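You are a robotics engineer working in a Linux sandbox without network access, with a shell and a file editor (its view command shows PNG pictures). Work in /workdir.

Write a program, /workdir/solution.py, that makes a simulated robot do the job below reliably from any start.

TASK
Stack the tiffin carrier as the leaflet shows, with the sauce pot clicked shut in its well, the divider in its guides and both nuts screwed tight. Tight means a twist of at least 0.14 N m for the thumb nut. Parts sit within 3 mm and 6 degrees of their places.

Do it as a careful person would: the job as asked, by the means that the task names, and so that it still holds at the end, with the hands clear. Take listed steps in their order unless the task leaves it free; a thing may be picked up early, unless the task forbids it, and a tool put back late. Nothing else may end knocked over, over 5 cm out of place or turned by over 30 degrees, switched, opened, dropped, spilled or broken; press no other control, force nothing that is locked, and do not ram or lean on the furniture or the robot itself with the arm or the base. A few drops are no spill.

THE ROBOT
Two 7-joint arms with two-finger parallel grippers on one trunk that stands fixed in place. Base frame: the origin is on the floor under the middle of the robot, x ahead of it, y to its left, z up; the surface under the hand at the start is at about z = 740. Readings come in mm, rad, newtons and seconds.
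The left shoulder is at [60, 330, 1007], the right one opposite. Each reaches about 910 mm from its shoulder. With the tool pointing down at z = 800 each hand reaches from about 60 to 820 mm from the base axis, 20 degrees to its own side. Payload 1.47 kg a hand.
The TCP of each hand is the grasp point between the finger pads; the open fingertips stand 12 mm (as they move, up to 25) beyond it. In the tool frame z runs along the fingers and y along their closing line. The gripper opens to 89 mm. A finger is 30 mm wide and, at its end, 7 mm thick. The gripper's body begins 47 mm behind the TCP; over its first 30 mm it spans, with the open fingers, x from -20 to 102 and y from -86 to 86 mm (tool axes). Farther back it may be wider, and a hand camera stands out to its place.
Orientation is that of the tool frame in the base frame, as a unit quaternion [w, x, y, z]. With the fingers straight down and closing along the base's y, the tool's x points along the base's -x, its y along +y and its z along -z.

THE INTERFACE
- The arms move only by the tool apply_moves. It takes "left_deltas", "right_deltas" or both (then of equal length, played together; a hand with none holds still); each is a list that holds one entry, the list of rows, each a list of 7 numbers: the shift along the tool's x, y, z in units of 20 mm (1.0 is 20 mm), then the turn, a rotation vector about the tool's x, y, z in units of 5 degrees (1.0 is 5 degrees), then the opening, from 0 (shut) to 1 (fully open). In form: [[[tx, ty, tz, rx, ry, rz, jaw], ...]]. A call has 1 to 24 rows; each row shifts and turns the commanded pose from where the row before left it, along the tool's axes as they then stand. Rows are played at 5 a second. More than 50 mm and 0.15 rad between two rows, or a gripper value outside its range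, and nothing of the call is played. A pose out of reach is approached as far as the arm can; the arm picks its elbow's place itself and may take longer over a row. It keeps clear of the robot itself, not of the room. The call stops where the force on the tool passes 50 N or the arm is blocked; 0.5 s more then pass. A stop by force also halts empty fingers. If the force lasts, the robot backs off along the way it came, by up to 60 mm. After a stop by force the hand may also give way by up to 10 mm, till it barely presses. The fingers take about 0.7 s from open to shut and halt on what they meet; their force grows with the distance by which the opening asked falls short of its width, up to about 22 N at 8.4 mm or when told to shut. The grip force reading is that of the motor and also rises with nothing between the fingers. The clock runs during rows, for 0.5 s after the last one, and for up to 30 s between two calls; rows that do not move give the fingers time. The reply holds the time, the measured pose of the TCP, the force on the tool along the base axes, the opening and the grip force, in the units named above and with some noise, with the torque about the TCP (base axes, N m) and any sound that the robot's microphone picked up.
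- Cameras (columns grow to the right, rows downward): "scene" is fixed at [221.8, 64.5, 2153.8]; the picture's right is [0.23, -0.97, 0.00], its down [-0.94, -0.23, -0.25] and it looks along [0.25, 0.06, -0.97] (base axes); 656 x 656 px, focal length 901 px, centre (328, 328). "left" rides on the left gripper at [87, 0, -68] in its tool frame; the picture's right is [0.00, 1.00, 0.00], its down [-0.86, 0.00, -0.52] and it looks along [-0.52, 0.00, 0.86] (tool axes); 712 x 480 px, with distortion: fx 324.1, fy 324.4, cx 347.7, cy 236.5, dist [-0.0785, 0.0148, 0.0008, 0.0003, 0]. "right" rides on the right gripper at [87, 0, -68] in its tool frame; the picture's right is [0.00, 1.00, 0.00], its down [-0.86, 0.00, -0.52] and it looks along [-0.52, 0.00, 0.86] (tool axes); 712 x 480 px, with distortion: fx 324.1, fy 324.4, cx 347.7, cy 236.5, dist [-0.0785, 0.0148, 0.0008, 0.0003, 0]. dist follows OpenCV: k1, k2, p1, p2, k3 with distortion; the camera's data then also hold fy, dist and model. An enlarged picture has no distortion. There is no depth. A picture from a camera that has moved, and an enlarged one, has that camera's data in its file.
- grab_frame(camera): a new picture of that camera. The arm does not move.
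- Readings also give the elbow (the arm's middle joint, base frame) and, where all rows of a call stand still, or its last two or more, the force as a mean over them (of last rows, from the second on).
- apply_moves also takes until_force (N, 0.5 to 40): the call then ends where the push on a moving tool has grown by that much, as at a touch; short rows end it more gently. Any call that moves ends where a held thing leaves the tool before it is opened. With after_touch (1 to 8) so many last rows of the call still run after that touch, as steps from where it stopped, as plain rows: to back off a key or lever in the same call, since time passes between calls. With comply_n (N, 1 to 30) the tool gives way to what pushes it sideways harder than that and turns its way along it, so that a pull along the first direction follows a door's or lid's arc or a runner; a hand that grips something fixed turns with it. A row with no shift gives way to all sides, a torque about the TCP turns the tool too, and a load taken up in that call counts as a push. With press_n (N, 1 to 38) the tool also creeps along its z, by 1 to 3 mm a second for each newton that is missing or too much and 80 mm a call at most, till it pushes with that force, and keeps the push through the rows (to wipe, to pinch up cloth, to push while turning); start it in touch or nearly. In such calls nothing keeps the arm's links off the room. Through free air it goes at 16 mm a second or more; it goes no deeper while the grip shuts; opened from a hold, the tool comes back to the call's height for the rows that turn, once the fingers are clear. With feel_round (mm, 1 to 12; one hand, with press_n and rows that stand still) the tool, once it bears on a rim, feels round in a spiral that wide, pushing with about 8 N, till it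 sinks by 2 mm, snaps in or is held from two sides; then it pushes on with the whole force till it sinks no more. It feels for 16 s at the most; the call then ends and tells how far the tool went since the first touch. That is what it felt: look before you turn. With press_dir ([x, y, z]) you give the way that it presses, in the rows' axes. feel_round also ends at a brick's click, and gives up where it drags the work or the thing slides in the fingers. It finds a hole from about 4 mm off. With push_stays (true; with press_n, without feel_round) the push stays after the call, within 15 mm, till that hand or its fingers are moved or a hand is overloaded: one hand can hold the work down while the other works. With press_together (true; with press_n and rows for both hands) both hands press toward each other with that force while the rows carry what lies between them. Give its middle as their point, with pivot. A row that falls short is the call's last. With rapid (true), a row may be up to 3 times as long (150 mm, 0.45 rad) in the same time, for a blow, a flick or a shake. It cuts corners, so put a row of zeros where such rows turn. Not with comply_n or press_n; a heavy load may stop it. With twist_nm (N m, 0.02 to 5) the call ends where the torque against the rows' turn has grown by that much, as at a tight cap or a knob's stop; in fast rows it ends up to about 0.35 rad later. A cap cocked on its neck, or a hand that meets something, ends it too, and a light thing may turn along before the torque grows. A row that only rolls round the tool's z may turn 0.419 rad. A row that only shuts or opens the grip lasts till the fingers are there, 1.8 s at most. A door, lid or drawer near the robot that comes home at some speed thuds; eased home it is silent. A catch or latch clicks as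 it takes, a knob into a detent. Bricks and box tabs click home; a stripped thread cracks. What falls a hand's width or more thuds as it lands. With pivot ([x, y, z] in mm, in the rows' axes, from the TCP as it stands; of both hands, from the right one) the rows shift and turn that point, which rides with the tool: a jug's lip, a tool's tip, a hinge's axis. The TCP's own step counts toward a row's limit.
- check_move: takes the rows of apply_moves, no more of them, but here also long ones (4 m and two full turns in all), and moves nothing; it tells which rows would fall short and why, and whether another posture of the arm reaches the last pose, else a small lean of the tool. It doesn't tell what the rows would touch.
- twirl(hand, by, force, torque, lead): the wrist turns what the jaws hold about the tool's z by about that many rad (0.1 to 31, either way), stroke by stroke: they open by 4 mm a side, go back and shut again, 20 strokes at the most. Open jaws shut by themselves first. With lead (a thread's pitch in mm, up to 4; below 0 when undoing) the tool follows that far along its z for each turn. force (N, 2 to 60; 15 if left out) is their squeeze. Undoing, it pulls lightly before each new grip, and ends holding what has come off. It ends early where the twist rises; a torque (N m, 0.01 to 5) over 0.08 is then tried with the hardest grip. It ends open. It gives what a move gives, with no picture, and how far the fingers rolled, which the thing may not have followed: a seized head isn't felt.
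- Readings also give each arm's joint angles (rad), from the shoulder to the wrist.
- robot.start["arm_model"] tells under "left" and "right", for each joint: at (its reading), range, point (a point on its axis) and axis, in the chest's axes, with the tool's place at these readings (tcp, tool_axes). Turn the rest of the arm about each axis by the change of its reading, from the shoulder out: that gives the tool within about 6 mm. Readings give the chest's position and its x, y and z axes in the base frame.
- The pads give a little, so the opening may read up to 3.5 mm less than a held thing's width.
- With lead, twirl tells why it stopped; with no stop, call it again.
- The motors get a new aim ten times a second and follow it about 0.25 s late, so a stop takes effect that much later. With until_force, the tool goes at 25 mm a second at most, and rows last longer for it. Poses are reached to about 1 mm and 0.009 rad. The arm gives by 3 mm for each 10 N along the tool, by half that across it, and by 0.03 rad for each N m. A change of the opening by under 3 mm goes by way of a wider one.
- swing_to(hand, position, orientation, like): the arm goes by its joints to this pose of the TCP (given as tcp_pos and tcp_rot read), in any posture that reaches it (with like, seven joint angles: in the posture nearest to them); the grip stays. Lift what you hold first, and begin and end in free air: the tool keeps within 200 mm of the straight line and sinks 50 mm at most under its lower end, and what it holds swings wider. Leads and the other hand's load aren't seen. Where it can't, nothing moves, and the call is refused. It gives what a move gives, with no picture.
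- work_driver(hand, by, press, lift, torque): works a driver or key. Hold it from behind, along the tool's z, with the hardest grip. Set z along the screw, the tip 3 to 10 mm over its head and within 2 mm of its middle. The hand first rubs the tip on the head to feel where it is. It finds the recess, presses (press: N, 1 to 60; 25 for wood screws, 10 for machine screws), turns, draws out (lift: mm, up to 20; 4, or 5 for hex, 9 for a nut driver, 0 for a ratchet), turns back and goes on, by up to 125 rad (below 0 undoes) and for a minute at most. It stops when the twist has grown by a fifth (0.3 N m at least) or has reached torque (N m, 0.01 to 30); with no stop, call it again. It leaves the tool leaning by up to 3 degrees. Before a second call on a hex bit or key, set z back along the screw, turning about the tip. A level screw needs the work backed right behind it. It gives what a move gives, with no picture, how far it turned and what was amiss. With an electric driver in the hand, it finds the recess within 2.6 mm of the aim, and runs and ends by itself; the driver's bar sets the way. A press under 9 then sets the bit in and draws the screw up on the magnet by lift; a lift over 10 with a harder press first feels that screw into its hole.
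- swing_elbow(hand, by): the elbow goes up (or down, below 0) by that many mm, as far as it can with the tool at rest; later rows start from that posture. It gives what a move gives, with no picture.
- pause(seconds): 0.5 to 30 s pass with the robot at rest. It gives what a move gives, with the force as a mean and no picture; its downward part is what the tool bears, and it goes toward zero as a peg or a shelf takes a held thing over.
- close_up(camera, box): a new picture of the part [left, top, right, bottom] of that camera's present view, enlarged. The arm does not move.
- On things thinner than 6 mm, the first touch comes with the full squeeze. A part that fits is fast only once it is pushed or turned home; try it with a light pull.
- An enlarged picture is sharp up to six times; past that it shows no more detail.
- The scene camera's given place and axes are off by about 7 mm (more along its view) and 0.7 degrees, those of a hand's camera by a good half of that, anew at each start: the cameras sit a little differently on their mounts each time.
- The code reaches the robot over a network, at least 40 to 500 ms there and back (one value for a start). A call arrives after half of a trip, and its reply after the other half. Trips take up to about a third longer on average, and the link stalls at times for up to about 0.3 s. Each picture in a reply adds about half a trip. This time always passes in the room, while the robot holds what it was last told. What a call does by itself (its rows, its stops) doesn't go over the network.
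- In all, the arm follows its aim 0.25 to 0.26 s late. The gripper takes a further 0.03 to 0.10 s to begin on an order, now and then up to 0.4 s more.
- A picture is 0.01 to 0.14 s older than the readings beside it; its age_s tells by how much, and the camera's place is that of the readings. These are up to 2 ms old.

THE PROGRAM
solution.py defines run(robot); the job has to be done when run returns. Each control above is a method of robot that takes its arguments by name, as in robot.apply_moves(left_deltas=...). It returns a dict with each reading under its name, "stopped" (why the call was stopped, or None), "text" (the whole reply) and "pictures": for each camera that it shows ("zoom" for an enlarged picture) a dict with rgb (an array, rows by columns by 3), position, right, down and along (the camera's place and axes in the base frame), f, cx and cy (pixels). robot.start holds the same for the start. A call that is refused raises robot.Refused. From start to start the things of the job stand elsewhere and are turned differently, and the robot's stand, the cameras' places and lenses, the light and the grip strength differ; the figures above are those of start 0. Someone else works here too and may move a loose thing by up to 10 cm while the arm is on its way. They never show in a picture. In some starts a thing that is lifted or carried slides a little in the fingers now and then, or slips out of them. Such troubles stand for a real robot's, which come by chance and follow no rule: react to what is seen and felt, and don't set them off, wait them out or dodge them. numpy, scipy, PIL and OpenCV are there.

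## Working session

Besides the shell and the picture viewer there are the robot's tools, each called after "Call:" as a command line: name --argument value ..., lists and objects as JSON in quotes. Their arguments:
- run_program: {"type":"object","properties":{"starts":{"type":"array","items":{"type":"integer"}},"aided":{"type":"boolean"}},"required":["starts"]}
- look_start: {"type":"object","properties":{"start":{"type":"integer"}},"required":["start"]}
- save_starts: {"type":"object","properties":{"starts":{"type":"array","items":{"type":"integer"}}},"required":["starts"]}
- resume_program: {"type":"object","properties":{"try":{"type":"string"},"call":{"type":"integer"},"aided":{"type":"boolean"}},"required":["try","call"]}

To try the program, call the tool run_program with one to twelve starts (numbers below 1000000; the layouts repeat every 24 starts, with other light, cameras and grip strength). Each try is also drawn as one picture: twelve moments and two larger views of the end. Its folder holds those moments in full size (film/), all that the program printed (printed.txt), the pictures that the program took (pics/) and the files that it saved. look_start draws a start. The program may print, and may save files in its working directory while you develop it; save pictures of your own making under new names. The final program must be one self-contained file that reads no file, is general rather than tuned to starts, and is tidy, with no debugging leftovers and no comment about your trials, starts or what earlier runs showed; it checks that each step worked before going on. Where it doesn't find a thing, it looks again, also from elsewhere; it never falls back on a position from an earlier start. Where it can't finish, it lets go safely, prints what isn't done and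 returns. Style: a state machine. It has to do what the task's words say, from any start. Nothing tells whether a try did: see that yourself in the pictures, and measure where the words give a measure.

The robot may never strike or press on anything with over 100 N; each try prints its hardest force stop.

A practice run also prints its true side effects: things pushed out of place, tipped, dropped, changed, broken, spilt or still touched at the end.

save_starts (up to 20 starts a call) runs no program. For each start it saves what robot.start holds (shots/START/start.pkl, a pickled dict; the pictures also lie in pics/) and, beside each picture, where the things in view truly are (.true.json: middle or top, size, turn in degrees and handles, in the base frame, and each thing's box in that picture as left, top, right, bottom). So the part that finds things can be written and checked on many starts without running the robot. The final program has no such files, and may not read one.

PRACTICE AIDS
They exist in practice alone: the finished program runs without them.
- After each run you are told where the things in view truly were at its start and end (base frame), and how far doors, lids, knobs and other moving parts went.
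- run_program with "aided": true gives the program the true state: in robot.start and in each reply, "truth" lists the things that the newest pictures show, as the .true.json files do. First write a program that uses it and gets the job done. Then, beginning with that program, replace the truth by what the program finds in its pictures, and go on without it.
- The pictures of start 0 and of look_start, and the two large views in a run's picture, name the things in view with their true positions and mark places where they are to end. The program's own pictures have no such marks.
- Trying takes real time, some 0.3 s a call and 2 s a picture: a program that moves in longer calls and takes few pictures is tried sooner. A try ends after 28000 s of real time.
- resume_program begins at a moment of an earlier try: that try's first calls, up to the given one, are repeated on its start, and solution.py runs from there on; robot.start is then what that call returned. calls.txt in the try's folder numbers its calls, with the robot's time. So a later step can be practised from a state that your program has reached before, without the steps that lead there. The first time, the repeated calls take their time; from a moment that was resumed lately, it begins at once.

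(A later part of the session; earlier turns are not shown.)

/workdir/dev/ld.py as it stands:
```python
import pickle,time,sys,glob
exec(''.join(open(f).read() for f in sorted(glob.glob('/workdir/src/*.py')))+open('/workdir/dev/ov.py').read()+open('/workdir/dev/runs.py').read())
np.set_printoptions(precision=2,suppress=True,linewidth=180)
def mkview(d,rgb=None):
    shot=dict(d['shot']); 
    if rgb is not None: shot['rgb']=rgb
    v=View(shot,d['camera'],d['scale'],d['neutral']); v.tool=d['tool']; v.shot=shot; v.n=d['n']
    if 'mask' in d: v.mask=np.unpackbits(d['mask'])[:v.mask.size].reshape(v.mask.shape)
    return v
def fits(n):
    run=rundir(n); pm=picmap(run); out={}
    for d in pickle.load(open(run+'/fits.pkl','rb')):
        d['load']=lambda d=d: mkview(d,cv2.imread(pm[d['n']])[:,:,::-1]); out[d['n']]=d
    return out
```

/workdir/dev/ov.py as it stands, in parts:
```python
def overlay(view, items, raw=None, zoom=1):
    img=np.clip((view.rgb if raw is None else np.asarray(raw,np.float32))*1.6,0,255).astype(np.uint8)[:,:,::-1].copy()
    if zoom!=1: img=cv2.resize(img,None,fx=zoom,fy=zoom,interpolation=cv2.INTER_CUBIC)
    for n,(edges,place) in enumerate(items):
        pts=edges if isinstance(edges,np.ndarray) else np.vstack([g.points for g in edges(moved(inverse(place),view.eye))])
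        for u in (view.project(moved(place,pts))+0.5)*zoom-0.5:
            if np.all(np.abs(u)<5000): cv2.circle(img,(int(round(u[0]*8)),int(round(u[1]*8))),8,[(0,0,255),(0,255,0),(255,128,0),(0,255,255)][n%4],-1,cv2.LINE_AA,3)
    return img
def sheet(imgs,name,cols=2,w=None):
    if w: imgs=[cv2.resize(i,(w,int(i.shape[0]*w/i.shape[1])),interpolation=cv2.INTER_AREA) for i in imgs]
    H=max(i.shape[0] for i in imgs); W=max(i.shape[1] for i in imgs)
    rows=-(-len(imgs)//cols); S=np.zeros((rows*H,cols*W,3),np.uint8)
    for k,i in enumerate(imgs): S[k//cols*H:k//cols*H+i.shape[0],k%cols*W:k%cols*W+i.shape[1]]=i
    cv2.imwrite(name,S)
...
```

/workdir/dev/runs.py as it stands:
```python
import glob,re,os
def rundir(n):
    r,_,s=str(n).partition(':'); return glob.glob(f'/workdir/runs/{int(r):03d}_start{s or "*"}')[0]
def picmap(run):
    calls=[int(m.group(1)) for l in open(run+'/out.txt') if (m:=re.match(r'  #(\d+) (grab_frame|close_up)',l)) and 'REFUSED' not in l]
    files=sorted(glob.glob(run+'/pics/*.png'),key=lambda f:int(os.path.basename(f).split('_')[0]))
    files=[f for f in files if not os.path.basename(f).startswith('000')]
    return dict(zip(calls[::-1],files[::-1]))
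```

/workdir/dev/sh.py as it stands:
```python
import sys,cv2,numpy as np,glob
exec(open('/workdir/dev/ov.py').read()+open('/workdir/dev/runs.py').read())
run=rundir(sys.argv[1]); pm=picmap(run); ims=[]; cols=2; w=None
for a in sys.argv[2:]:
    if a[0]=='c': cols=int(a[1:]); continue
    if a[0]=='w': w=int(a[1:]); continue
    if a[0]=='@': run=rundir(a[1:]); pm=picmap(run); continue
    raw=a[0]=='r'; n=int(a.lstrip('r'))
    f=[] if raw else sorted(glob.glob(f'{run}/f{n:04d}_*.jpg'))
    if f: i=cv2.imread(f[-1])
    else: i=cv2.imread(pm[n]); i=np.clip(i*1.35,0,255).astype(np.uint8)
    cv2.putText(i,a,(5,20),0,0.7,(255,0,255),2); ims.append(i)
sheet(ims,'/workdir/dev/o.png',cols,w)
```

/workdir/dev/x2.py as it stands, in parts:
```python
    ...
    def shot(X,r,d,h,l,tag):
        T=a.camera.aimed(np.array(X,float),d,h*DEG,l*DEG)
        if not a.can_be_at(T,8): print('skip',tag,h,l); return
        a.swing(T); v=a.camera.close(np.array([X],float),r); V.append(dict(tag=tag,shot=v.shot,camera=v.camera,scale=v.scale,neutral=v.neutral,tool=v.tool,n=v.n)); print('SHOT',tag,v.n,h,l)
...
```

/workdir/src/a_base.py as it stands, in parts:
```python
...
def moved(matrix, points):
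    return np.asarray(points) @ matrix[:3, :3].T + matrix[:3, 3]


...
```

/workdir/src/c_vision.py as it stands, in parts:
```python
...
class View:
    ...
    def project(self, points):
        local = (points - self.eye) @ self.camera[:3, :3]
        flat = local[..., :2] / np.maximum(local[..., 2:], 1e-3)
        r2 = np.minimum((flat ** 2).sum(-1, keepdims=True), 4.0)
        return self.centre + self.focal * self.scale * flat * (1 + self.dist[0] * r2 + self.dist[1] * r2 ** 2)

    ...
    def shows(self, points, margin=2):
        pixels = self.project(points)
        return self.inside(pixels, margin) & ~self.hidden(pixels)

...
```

```bash
cd /workdir; grep -n "CAL \|^!!" runs/015_start3/out.txt | head -5; sed -n 425,492p runs/015_start3/out.txt | grep -v -E "grab_frame|close_up" | cut -c1-200
```

```text
101: CAL 8 views agree 0.98 shift [ 3.77  0.89 -0.07] turn [-0.63 -0.2  -0.49] scale 1.0001
136: CAL 8 views agree 0.97 shift [-4.98 -1.15  2.23] turn [0.   0.4  0.22] scale 1.0000
223:!! TROUBLE state_find_part the green tin is nowhere to be seen
491:!! TROUBLE state_seat the yellow tin does not go down to its seat
544:!! TROUBLE state_seat the yellow tin does not go down to its seat
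== state_pick step 3 call 301 real 597
 PICK left lean 0 skew 0 at [697.94 380.16 788.95] heading 54 gap 22.0 relay None
  #302 437s apply2 l [645.4, 261.1, 984.9] w22.8 F[-0.16, -0.03, 0.01] M[0.02, -0.01, 0.0]  
  #303 438s apply2 l [645.5, 261.2, 1025.0] w22.8 F[-0.6, 0.0, -0.1] M[0.01, -0.01, -0.03]  
  #304 441s swing l [697.6, 380.0, 1025.3] w22.8 F[-0.2, 0.9, -0.5] M[-0.01, 0.01, 0.01]  
  #305 443s apply8 l [696.7, 379.1, 844.4] w22.8 F[0.5, 0.3, 0.6] M[0.02, -0.02, -0.02]  
  #306 444s pause l [696.5, 379.2, 844.4] w22.8 F[0.0, 0.15, 0.06] M[-0.03, -0.02, -0.02]  
 FIT measure tin_edges #307 at [742.06 349.5  740.  ] yaw 84.6 tilt 0.0 moved [-0.07  0.89  0.  ] [0.   0.   0.14] agree 0.96
  #308 446s apply2 l [697.9, 380.5, 825.1] w22.8 F[0.5, 0.6, -0.4] M[0.0, 0.0, -0.04]  
  #309 448s apply8 l [698.7, 380.3, 788.0] w22.7 F[-0.4, 0.6, 0.6] M[-0.02, 0.02, -0.01] {'until_force': 6} 
  #310 450s apply2 l [698.5, 381.3, 788.4] w4.8 F[-0.24, -0.08, -0.26] M[0.0, -0.01, 0.03]  
  #311 451s pause l [698.6, 381.2, 788.4] w4.8 F[-0.06, 0.07, -0.1] M[0.0, 0.0, 0.06]  
 FIT take_hold tin_edges #312 at [742.57 349.83 740.  ] yaw 85.5 tilt 0.0 moved [0.51 0.33 0.  ] [0.   0.   0.92] agree 0.86
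 FIT read_hold tin_edges #312 at [742.89 349.78 740.17] yaw 85.5 tilt 0.5 moved [ 0.32 -0.05  0.17] [-0.51  0.08 -0.01] agree 0.83
  #313 453s apply4 l [698.9, 380.5, 814.5] w4.8 F[0.3, 0.2, -1.9] M[0.11, 0.09, 0.01]  
== state_align step 3 call 313 real 617
  #314 456s apply9 l [699.0, 381.2, 1025.0] w4.8 F[0.5, 0.3, -0.8] M[0.03, 0.08, -0.01]  
  #315 458s swing l [487.3, 263.1, 1024.9] w4.8 F[-0.4, -0.5, -1.5] M[0.05, 0.05, 0.02]  
  #316 460s apply2 l [488.4, 262.2, 986.3] w4.8 F[1.0, -0.4, -1.6] M[0.05, 0.04, -0.01]  
  #317 461s pause l [488.1, 262.3, 986.4] w4.8 F[0.07, 0.34, -1.56] M[0.09, 0.04, 0.0]  
 FIT read_hold tin_edges #318 at [527.85 225.67 938.47] yaw 77.2 tilt 0.8 moved [0.33 0.78 0.25] [ 0.02 -0.51 -0.1 ] agree 0.75
 FIT read_hold tin_edges #318 at [527.82 225.79 938.58] yaw 77.2 tilt 0.7 moved [0.31 0.91 0.36] [ 0.12 -0.55 -0.11] agree 0.81
 FIT state_align posts #319 at [613.5  142.57 740.  ] yaw 77.1 tilt 0.0 moved [0.14 0.49 0.  ] [ 0.    0.   -0.21] agree 0.89
 FIT state_align tin_edges #319 at [616.33 142.75 748.  ] yaw 78.2 tilt 0.0 moved [2.24 0.03 0.  ] [0.   0.   1.09] agree 0.75
  #320 464s apply5 l [573.7, 179.5, 987.0] w4.8 F[0.7, 0.1, -1.6] M[0.04, 0.13, -0.02]  
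== state_enter step 3 call 320 real 635
  #321 465s apply4 l [572.6, 179.2, 941.9] w4.8 F[0.4, 0.7, -1.8] M[0.03, 0.05, -0.06]  
  #322 466s pause l [572.6, 179.1, 942.2] w4.8 F[-0.27, 0.17, -1.52] M[0.07, 0.05, 0.03]  
 FIT read_hold tin_edges #323 at [612.22 142.19 894.68] yaw 77.1 tilt 0.5 moved [-0.07  0.02 -0.01] [ 0.08 -0.06 -0.08] agree 0.78
 FIT read_hold tin_edges #323 at [612.24 141.81 894.39] yaw 77.1 tilt 0.7 moved [-0.06 -0.36 -0.29] [-0.14  0.11 -0.03] agree 0.80
  #324 468s apply1 l [572.7, 179.3, 938.6] w4.8 F[-0.7, -0.1, -1.4] M[0.07, 0.08, -0.04]  
  #325 471s apply12 l [573.0, 179.6, 927.9] w4.8 F[-0.5, 0.1, -1.4] M[0.08, 0.05, 0.01] {'until_force': 4, 'comply_n': 2} 
  #326 472s pause l [573.2, 179.3, 927.2] w4.8 F[0.35, -0.24, -1.0] M[0.05, 0.01, 0.06]  
 FIT read_hold tin_edges #327 at [611.99 141.88 879.5 ] yaw 77.4 tilt 0.4 moved [-0.91 -0.49 -0.18] [0.7  0.45 0.21] agree 0.76
 FIT read_hold tin_edges #327 at [612.2  141.73 879.47] yaw 77.4 tilt 0.5 moved [-0.7  -0.63 -0.22] [0.39 0.52 0.23] agree 0.71
entered -7.16436443181351 tilt 0.7180050852829791
  #328 478s apply21 l [575.3, 180.0, 843.7] w4.8 F[-0.8, 0.3, -1.1] M[0.05, 0.03, 0.0] {'until_force': 6, 'comply_n': 2} 
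slid 7.060360701850186
== state_seat step 3 call 328 real 658
  #329 479s apply2 l [574.6, 179.1, 842.3] w4.8 F[-0.4, 1.0, -2.1] M[0.05, 0.09, -0.02] {'until_force': 3.0} 
  #330 481s apply14 l [575.0, 179.5, 837.4] w4.8 F[-0.5, -0.5, 0.9] M[0.04, 0.03, 0.02] {'until_force': 3.0} stopped in row 8: TOUCH 
  #331 482s pause l [575.0, 179.5, 837.4] w4.8 F[0.32, -0.25, -0.15] M[0.05, 0.03, -0.02]  
 FIT read_hold tin_edges #332 at [614.71 142.31 790.78] yaw 76.9 tilt 1.0 moved [0.57 0.49 0.59] [-0.31 -0.13  0.04] agree 0.45
 FIT read_hold tin_edges #332 at [611.11 139.14 794.12] yaw 76.5 tilt 5.6 moved [-3.03 -2.68  3.92] [ 3.22  4.84 -0.41] agree 0.50
height 4.966411441278979 tilt 5.7635613592933295
  #333 489s apply24 l [575.5, 179.5, 837.4] w4.8 F[0.3, -1.0, 0.3] M[0.03, 0.11, -0.01] {'press_n': 2} 
  #334 490s apply13 l [575.2, 179.7, 837.6] w4.8 F[0.5, 1.1, 0.5] M[0.01, 0.08, 0.0] {'until_force': 3.0} stopped in row 3: TOUCH 
  #335 491s pause l [575.1, 180.0, 837.8] w4.8 F[0.15, -0.02, 0.53] M[-0.02, 0.07, 0.02]  
 FIT read_hold tin_edges #336 at [612.74 141.53 792.64] yaw 76.8 tilt 2.8 moved [ 0.97  1.28 -1.79] [-0.73 -1.93  0.1 ] agree 0.65
 FIT read_hold tin_edges #336 at [614.   142.8  791.24] yaw 76.8 tilt 0.4 moved [ 2.23  2.55 -3.19] [-2.1  -3.94  0.08] agree 0.60
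height 3.480688380334982 tilt 3.0135275134634045
  #337 497s apply24 l [574.6, 179.7, 837.8] w4.8 F[-0.3, -0.3, -2.0] M[0.04, 0.07, 0.01] {'press_n': 2} 
  #338 498s apply12 l [575.1, 179.6, 837.6] w4.8 F[-0.1, -0.7, -0.1] M[0.04, 0.09, -0.02] {'until_force': 3.0} stopped in row 2: TOUCH 
  #339 500s pause l [575.1, 179.6, 837.6] w4.8 F[0.26, -0.13, 0.24] M[0.03, 0.08, 0.01]  
 FIT read_hold tin_edges #340 at [613.72 141.93 791.67] yaw 76.9 tilt 1.3 moved [ 0.7   0.78 -0.98] [-0.48 -1.06  0.09] agree 0.68
 FIT read_hold tin_edges #340 at [614.2  141.48 791.61] yaw 76.8 tilt 1.2 moved [ 1.17  0.33 -1.05] [-1.5  -1.11  0.05] agree 0.62
height 2.511384062342131 tilt 1.5930320005569658
!! TROUBLE state_seat the yellow tin does not go down to its seat
SEAT: the yellow tin does not go down to its seat
```

```bash
cd /workdir; grep -h -E "^height|^entered|^slid|^== state_enter|^nut" runs/015_start1/out.txt | cut -c1-70 | awk '/^==/{printf "\n%s ", $4; next} {printf "%s %.1f ", $1, $2; if ($3=="tilt") printf "(%.1f) ", $4}'; for s in 3 6 7 8 17; do echo; echo "--- $s"; grep -h -E "^height|^entered|^slid|^== state_enter" runs/015_start$s/out.txt | cut -c1-70 | awk '/^==/{printf "\n%s ", $4; next} {printf "%s %.1f ", $1, $2; if ($3=="tilt") printf "(%.1f) ", $4}'; done
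```

```text
0 entered -6.7 (0.3) slid 7.5 height 5.0 (5.4) height 4.2 (5.7) height 2.6 (4.3) 
0 entered -6.6 (0.2) slid 7.0 height -0.5 (0.3) 
1 height -2.4 (2.1) 
2 
3 entered -6.1 (0.0) slid 7.4 height 0.3 (0.2) 
4 entered -6.8 (1.5) slid 8.2 height 0.1 (4.4) 
5 entered -6.3 (0.1) slid 8.0 height -0.2 (0.2) 
6 height -0.2 (0.1) 
7 entered -6.1 (0.1) slid 7.8 height -0.3 (0.2) 
8 entered -7.0 (0.1) slid 6.7 nut 0.0 nut 0.0 nut 0.0 
9 entered -7.9 (0.3) slid 6.6 nut 0.0 nut 0.0 nut 0.0 
--- 3

0 entered -6.3 (0.0) slid 7.9 height 0.2 (0.1) 
1 height -2.4 (2.0) 
2 
3 entered -7.2 (0.7) slid 7.1 height 5.0 (5.8) height 3.5 (3.0) height 2.5 (1.6) 
3 entered -7.6 (0.2) slid 7.4 height 1.7 (1.0) height 7.1 (6.9) height 1.8 (0.3) 
3 entered -6.6 (0.7) slid 8.6 height 6.5 (6.9) height 2.4 (0.5) height 3.4 (2.1) 
3 entered -6.9 (0.1) slid 8.7 height 5.7 (5.4) height 6.8 (6.4) height 1.4 (0.8) 
3 entered -6.5 (0.2) slid 8.2 height 0.7 (0.7) 
4 entered -6.1 (0.2) slid 28.0 slid 7.1 
4 entered -6.6 (0.2) slid 26.8 slid 7.6 
4 entered -7.2 (2.4) slid 8.5 height 2.6 (0.8) height 4.4 (1.5) 
4 entered -9.5 (2.4) slid 20.7 slid 9.3 
4 entered -5.2 (3.2) 
4 entered -6.6 (0.3) slid 7.6 height 0.8 (0.2) 
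4 entered -5.8 (3.3) slid 23.9 slid 4.8 
4 entered -7.5 (2.4) slid 7.9 
--- 6

0 entered -6.0 (0.2) slid 7.4 height -0.1 (0.4) 
1 height -0.8 (0.9) 
2 
3 entered -6.6 (0.2) slid 8.7 height 0.2 (0.2) 
4 entered -6.7 (1.5) slid 8.8 
4 entered -6.0 (0.1) slid 7.6 height -0.5 (0.1) 
5 entered -7.7 (0.2) slid 8.1 height 0.8 (0.4) 
6 height 0.3 (0.2) 
7 entered -6.5 (0.3) slid 7.6 height -0.6 (0.3) 
8 entered -5.9 (0.2) slid 6.5 
--- 7

0 entered -7.7 (0.7) slid 7.9 height 4.1 (4.6) height 2.0 (2.7) height 1.5 (1.7) 
0 entered -6.8 (0.2) slid 109.9 slid 5.8 height 0.5 (0.4) 
1 height -1.3 (1.3) 
2 
3 entered -6.9 (0.2) slid 6.7 height 0.2 (0.3) 
4 entered -8.3 (0.3) slid 8.5 height -1.0 (0.3) 
5 entered -1.5 (1.7) 
5 entered -7.4 (0.8) slid 8.0 height 0.1 (0.7) 
6 height -0.1 (0.1) 
7 entered -5.6 (0.1) slid 7.7 height 1.2 (0.2) 
8 entered -7.8 (0.1) slid 6.9 
9 entered -14.2 (0.2) slid 6.4 
--- 8

0 entered -6.4 (0.3) slid 7.4 height 0.3 (0.2) 
1 height -2.1 (2.0) 
2 
3 entered 0.3 (0.4) 
3 entered -6.5 (0.0) slid 69.0 slid 7.7 height -0.3 (0.3) 
4 entered -0.5 (1.2) 
4 entered -10.0 (0.2) slid 25.1 slid 24.6 slid 24.7 
4 entered -5.0 (0.4) slid 11.7 slid 11.6 slid 11.2 
4 entered -5.4 (0.6) slid 13.6 slid 13.2 slid 13.2 
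4 entered -7.1 (3.9) slid 14.5 slid 14.2 slid 13.8 
4 entered 2.4 (2.5) 
4 entered 5.1 (1.8) 
4 entered 2.8 (2.0) 
--- 17

0 entered -7.5 (0.4) slid 6.7 height -0.5 (0.1) 
1 height -1.2 (0.9) 
2 
3 entered -6.5 (0.1) slid 9.6 slid -0.3 height -0.2 (0.0) 
4 entered -8.3 (1.1) slid 7.9 height -1.7 (1.0) 
5 entered -6.2 (0.3) slid 27.1 slid 7.2 height 0.5 (0.2) 
6 height -0.1 (0.0) 
7 entered -7.5 (0.1) slid 7.4 height 0.0 (0.1) 
8 entered -7.2 (0.1) slid 6.4 
9 entered -17.2 (0.1) slid 6.5 
```

```bash
cd /workdir; sed -n 205,236p runs/015_start1/out.txt | grep -v -E "grab_frame|close_up" | cut -c1-170 | grep FIT; python3 dev/sh.py 15:3 312 327 332 336 c2 w800
```

```text
 FIT read_hold tin_edges #148 at [641.23 175.29 894.64] yaw -97.2 tilt 0.4 moved [ 0.36  0.17 -0.34] [0.11 0.05 0.01] agree 0.96
 FIT read_hold tin_edges #152 at [641.22 175.26 880.01] yaw -97.3 tilt 0.4 moved [ 0.38  0.21 -0.35] [ 0.13  0.04 -0.12] agree 0.89
 FIT read_hold tin_edges #157 at [642.43 173.73 753.51] yaw -96.9 tilt 4.9 moved [ 0.05 -2.38  1.32] [ 0.61 -5.23 -0.03] agree 0.87
 FIT read_hold tin_edges #161 at [643.27 174.21 752.65] yaw -97.1 tilt 5.2 moved [ 0.26 -0.42 -0.41] [ 0.34 -0.46 -0.15] agree 0.89
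 FIT read_hold tin_edges #165 at [642.6  175.26 751.17] yaw -97.1 tilt 3.5 moved [0.06 0.19 0.07] [ 0.05  0.35 -0.04] agree 0.93
```

View /workdir/dev/o.png

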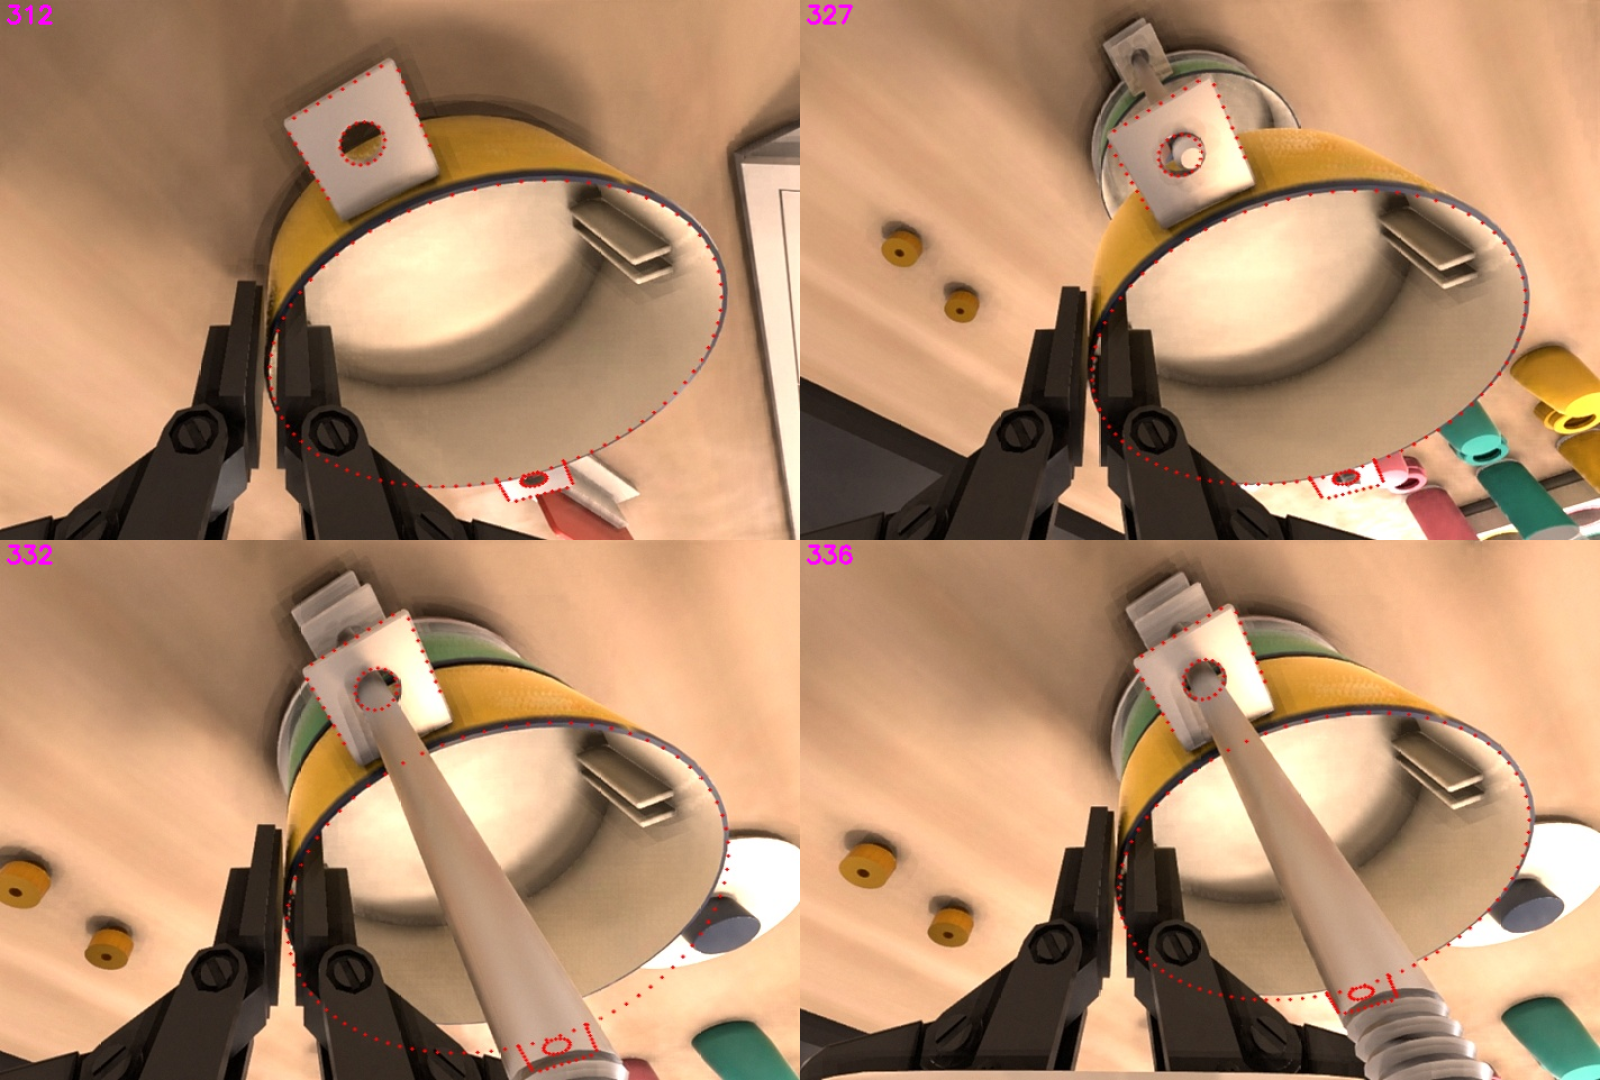

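```bash
cd /workdir; sed -n 748,852p runs/015_start3/out.txt | grep -v -E "grab_frame|close_up|pause" | cut -c1-190
```

```text
  #491 759s apply1 l [587.6, 332.3, 1017.3] w88.8 F[1.0, 0.5, 0.3] M[0.04, -0.02, -0.03]  
 SPOT #493 divider: [746. 182.]
  #494 762s apply1 l [587.2, 332.0, 1025.5] w88.8 F[0.5, -0.5, 0.4] M[-0.02, 0.0, -0.03]  
  #495 764s swing l [715.3, 190.8, 1024.6] w88.8 F[0.6, 1.2, 0.5] M[-0.04, 0.04, 0.0]  
  #496 765s apply1 l [715.4, 190.8, 1021.5] w88.8 F[0.2, 0.3, 0.3] M[0.02, 0.03, 0.01]  
 FIT measure divider_edges #499 at [743.61 185.51 744.  ] yaw 104.5 tilt 0.0 moved [-2.74  3.73  0.  ] [ 0.    0.   -0.08] agree 0.89
== state_pick step 4 call 499 real 1112
 PICK left lean 0 skew 0 at [743.61 185.51 785.84] heading -76 gap 12.5 relay None
  #500 768s apply2 l [715.4, 190.9, 1021.5] w20.7 F[0.16, 0.11, -0.04] M[0.0, 0.01, 0.04]  
  #501 769s apply1 l [715.4, 189.9, 1024.9] w20.7 F[-0.8, -0.2, -0.4] M[-0.02, 0.0, 0.0]  
  #502 772s swing l [694.6, 195.8, 1025.4] w20.7 F[-0.1, -0.5, 0.8] M[0.0, 0.04, -0.01]  
  #503 774s apply8 l [745.1, 185.1, 841.4] w20.7 F[-0.4, 0.1, 0.4] M[0.0, -0.02, 0.04]  
 FIT measure divider_edges #505 at [743.43 185.86 744.  ] yaw 104.5 tilt 0.0 moved [-0.18  0.35  0.  ] [0.   0.   0.07] agree 0.91
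  #506 778s apply2 l [744.7, 185.4, 820.7] w20.7 F[-0.2, -0.2, 0.1] M[-0.01, 0.02, -0.01]  
  #507 780s apply7 l [743.3, 186.2, 785.0] w20.7 F[-0.7, 0.2, -0.1] M[-0.01, 0.0, -0.02] {'until_force': 6} 
  #508 781s apply2 l [743.4, 186.2, 785.1] w3.0 F[0.01, -0.03, 0.33] M[-0.01, 0.01, 0.01]  
 FIT take_hold divider_edges #510 at [743.8  186.34 744.  ] yaw 104.2 tilt 0.0 moved [0.36 0.48 0.  ] [ 0.    0.   -0.29] agree 0.67
 FIT read_hold divider_edges #510 at [743.52 186.77 743.9 ] yaw 104.5 tilt 1.6 moved [-0.27  0.44 -0.1 ] [ 0.02 -1.6   0.23] agree 0.70
  #511 784s apply4 l [743.1, 186.5, 810.6] w3.0 F[-0.1, -0.9, -0.5] M[-0.02, 0.0, -0.02]  
== state_align step 4 call 511 real 1128
  #512 787s apply9 l [695.5, 196.8, 1023.7] w3.0 F[-0.2, 0.3, 0.5] M[0.02, -0.01, 0.0]  
  #513 789s swing l [616.6, 145.1, 1025.2] w3.0 F[0.7, -0.6, 0.0] M[-0.01, -0.02, 0.0]  
  #514 790s apply2 l [616.8, 143.8, 980.4] w3.0 F[1.0, 0.7, 0.0] M[0.02, 0.0, -0.01]  
 FIT read_hold divider_edges #516 at [616.26 144.29 938.07] yaw 166.4 tilt 1.1 moved [-0.14  0.05 -0.63] [ 0.02  0.5  -0.1 ] agree 0.60
 FIT read_hold divider_edges #516 at [616.14 144.34 937.66] yaw 166.4 tilt 1.0 moved [-0.26  0.1  -1.04] [ 0.03  0.52 -0.1 ] agree 0.60
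 FIT state_align tin_edges #517 at [616.87 144.26 789.  ] yaw 76.4 tilt 0.0 moved [ 0.11 -0.35  0.  ] [ 0.    0.   -0.05] agree 0.86
  #518 794s apply1 l [616.9, 142.7, 980.5] w3.0 F[0.9, -0.1, -0.2] M[0.0, 0.0, 0.0]  
== state_enter step 4 call 518 real 1142
  #519 796s apply8 l [617.0, 143.0, 879.3] w3.0 F[-0.6, -0.1, -0.9] M[0.0, 0.01, 0.03]  
 FIT read_hold divider_edges #521 at [616.26 143.29 838.51] yaw 166.8 tilt 2.0 moved [ 0.12 -0.15  0.74] [ 0.27 -0.38 -0.06] agree 0.63
 FIT read_hold divider_edges #521 at [616.43 143.28 838.47] yaw 166.8 tilt 1.4 moved [ 0.29 -0.16  0.69] [ 0.24  0.29 -0.08] agree 0.57
  #522 799s apply2 l [617.1, 143.7, 874.9] w3.0 F[0.0, 0.9, 0.3] M[0.0, 0.0, 0.0]  
  #523 802s apply12 l [617.1, 143.3, 863.5] w3.0 F[0.8, -0.5, -0.5] M[0.0, -0.01, 0.01] {'until_force': 4, 'comply_n': 2} 
 FIT read_hold divider_edges #525 at [616.79 143.8  822.38] yaw 166.7 tilt 1.3 moved [-0.08  0.16 -0.43] [-0.05  0.14 -0.11] agree 0.63
 FIT read_hold divider_edges #525 at [616.61 143.71 822.01] yaw 166.8 tilt 1.5 moved [-0.26  0.07 -0.8 ] [ 0.08 -0.01  0.01] agree 0.60
entered -6.089330515080974 tilt 0.2459905398577889
  #526 805s apply8 l [617.2, 143.4, 862.0] w3.0 F[0.5, -0.3, 1.0] M[0.02, 0.05, -0.01] {'until_force': 6, 'comply_n': 2} stopped in row 3: TOUCH 
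slid 28.010681389730394
  #527 810s apply24 l [616.9, 143.3, 847.3] w3.0 F[0.6, -0.3, 0.3] M[-0.03, 0.03, 0.02] {'press_n': 2} 
  #528 811s apply2 l [617.2, 143.8, 841.1] w3.0 F[-0.2, -0.7, -0.1] M[-0.01, 0.01, -0.03] {'until_force': 6, 'comply_n': 2} 
slid 7.110669484919072
== state_seat step 4 call 528 real 1175
  #529 814s apply15 l [616.8, 144.4, 834.2] w3.0 F[-0.2, 0.5, 0.2] M[0.0, 0.01, -0.02] {'until_force': 3.0} stopped in row 11: TOUCH 
 FIT read_hold divider_edges #531 at [616.63 144.75 792.63] yaw 166.6 tilt 1.4 moved [ 0.22 -0.15 -0.49] [0.03 0.16 0.19] agree 0.30
 FIT read_hold divider_edges #531 at [617.48 144.63 794.23] yaw 166.3 tilt 0.3 moved [ 1.06 -0.27  1.12] [-0.01  1.29 -0.17] agree 0.30
!! TROUBLE state_seat the divider does not show in the fingers
SEAT: the divider does not show in the fingers
== state_recover step 4 call 531 real 1188
  #532 821s apply24 l [617.3, 142.6, 949.1] w3.0 F[0.4, 0.1, 0.2] M[0.03, -0.03, -0.03] {'until_force': 10, 'comply_n': 2} 
  #533 823s apply7 l [616.9, 142.4, 983.1] w3.0 F[-0.3, -0.1, -0.8] M[0.01, -0.03, 0.01] {'until_force': 10, 'comply_n': 2} 
  #534 825s apply2 l [616.9, 142.9, 1026.5] w3.0 F[1.1, 0.6, -1.1] M[0.01, 0.02, 0.02]  
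== state_align step 4 call 534 real 1201
  #535 826s swing l [616.8, 144.0, 1024.9] w3.0 F[0.1, 0.6, 0.6] M[0.02, 0.02, 0.04]  
  #536 827s apply2 l [617.2, 143.1, 978.8] w3.0 F[0.1, -0.9, 0.2] M[0.02, 0.0, 0.04]  
 FIT read_hold divider_edges #538 at [616.79 144.87 936.73] yaw 166.5 tilt 1.2 moved [-0.03  0.27 -0.78] [-0.34  0.45 -0.06] agree 0.67
 FIT read_hold divider_edges #538 at [616.79 144.87 936.73] yaw 166.5 tilt 1.2 moved [-0.03  0.27 -0.78] [-0.34  0.45 -0.06] agree 0.67
 FIT state_align tin_edges #539 at [616.2  144.03 789.  ] yaw 76.9 tilt 0.0 moved [-0.57 -0.59  0.  ] [0.   0.   0.48] agree 0.88
  #540 830s apply1 l [617.1, 143.6, 979.4] w3.0 F[0.5, -0.1, -0.8] M[-0.03, -0.03, 0.03]  
== state_enter step 4 call 540 real 1211
  #541 832s apply8 l [616.5, 144.3, 879.8] w3.0 F[-0.4, 0.7, 0.0] M[0.01, -0.03, -0.01]  
 FIT read_hold divider_edges #543 at [615.5  144.53 838.25] yaw 166.9 tilt 1.6 moved [-0.   -0.16  0.12] [0.27 0.01 0.01] agree 0.60
 FIT read_hold divider_edges #543 at [615.73 144.41 838.88] yaw 167.0 tilt 1.4 moved [ 0.23 -0.28  0.75] [0.28 0.15 0.06] agree 0.57
  #544 835s apply2 l [616.4, 143.6, 875.3] w3.0 F[0.0, 0.0, 0.1] M[0.01, 0.01, 0.0]  
  #545 838s apply12 l [616.2, 143.4, 864.1] w3.0 F[0.2, 0.6, -1.3] M[-0.01, -0.03, -0.04] {'until_force': 4, 'comply_n': 2} 
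 FIT read_hold divider_edges #547 at [615.41 143.53 822.84] yaw 167.1 tilt 1.5 moved [ 0.1  -0.35  0.51] [0.38 0.15 0.15] agree 0.57
 FIT read_hold divider_edges #547 at [615.44 143.81 822.41] yaw 166.9 tilt 1.0 moved [ 0.13 -0.07  0.08] [ 0.13  0.56 -0.03] agree 0.53
entered -6.5670706963426255 tilt 0.1587648827854947
  #548 841s apply8 l [616.8, 143.2, 861.6] w3.0 F[0.3, -0.6, 0.7] M[0.01, 0.0, 0.03] {'until_force': 6, 'comply_n': 2} stopped in row 3: TOUCH 
slid 26.834923134398196
  #549 846s apply24 l [616.6, 143.2, 849.1] w3.0 F[0.2, -0.5, 0.2] M[-0.01, -0.01, 0.0] {'press_n': 2} 
  #550 848s apply3 l [616.7, 143.6, 842.4] w3.0 F[-0.1, -0.2, -0.1] M[-0.03, 0.01, 0.0] {'until_force': 6, 'comply_n': 2} 
slid 7.633891732733446
== state_seat step 4 call 550 real 1241
  #551 851s apply16 l [617.3, 143.7, 834.4] w3.0 F[-0.4, 0.8, 0.9] M[0.0, -0.04, 0.0] {'until_force': 3.0} stopped in row 13: TOUCH 
 FIT read_hold divider_edges #553 at [617.25 144.08 792.66] yaw 166.9 tilt 0.2 moved [ 1.94 -0.4   0.03] [-0.02  1.33 -0.09] agree 0.33
 FIT read_hold divider_edges #553 at [617.15 143.94 790.69] yaw 167.1 tilt 1.8 moved [ 1.84 -0.54 -1.94] [0.09 3.28 0.11] agree 0.37
!! TROUBLE state_seat the divider does not show in the fingers
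SEAT: the divider does not show in the fingers
```

```bash
cd /workdir; python3 dev/sh.py 15:3 510 516 525 531 c2 w800
```

```text
(no output)
```

View /workdir/dev/o.png

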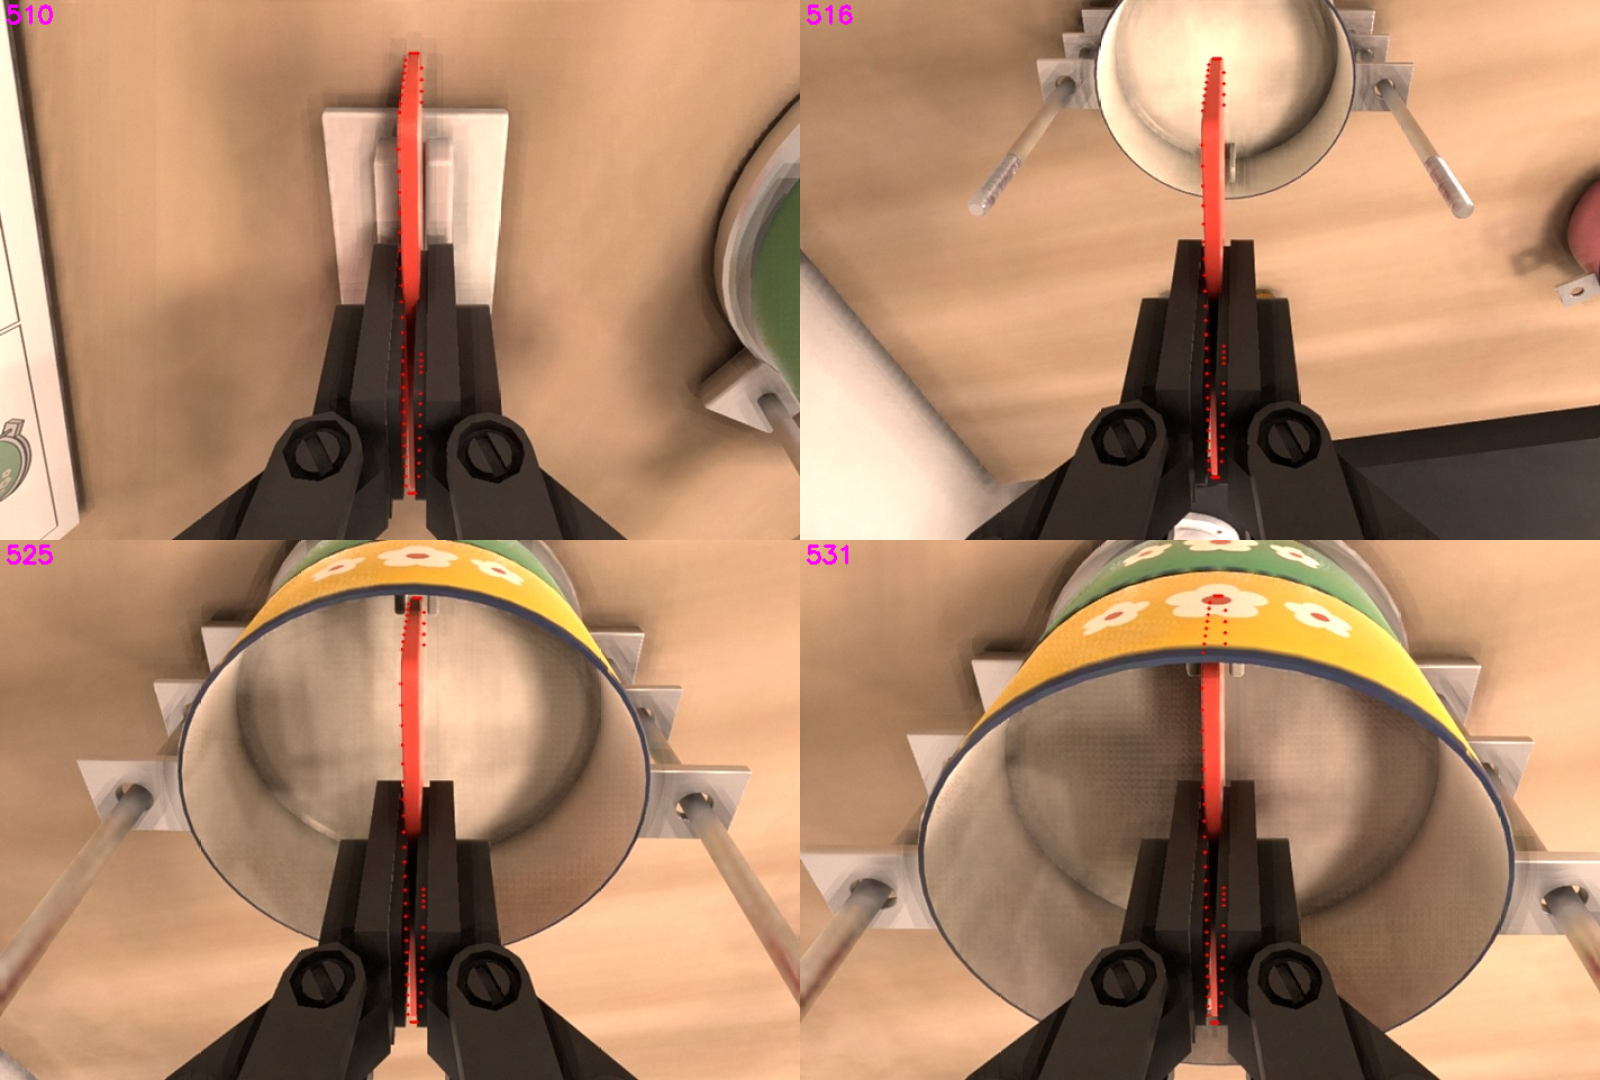

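```bash
cd /workdir; cat > dev/t6.py <<'E'
exec(open('dev/ld.py').read())
ims=[]
def guide(top,gap,t,rin):
    P=[]
    for s in(-1,1):
        for x in(-gap/2-t,-gap/2,gap/2,gap/2+t):
            P+=[[x,s*y,top] for y in np.linspace(rin,54,5)]
            P+=[[x,s*rin,z] for z in np.linspace(4,top,6)]
    return np.array(P)
top,gap,t,rin=map(float,sys.argv[1:5])
for a in sys.argv[5:]:
    r,n=a.rsplit('/',1); d=fits(r)[int(n)]; v=d['load']()
    G=guide(top,gap,t,rin)
    im=overlay(v,[(G,d['place'])],v.shot['rgb']/1.3,4)
    for s in(-1,1):
        c=((v.project(moved(d['place'],[0,s*48,26]))+.5)*4).astype(int)
        if v.shows(moved(d['place'],np.array([[0,s*48,30.]])),10)[0]:
            p=np.pad(im,((260,260),(260,260),(0,0)))[c[1]:c[1]+520,c[0]:c[0]+520]; ims.append(p)
sheet(ims,'dev/o.png',3)
E
grep -h "FIT measure tin" runs/015_start3/out.txt | sed -n 8,14p | cut -c1-100; python3 dev/t6.py 40 4.4 1.5 44 15:3/312 15:3/307 15:3/517
```

```text
 FIT measure tin_edges #307 at [742.06 349.5  740.  ] yaw 84.6 tilt 0.0 moved [-0.07  0.89  0.  ] [0
 FIT measure tin_edges #417 at [700.19 339.59 740.  ] yaw 84.6 tilt 0.0 moved [0.19 0.59 0.  ] [0.  
 FIT measure tin_edges #423 at [700.32 339.47 740.  ] yaw 84.6 tilt 0.0 moved [ 0.13 -0.12  0.  ] [ 
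 FIT measure tin_edges #482 at [616.77 144.61 789.  ] yaw 76.4 tilt 0.0 moved [-0.37 -0.11  0.  ] [ 
```

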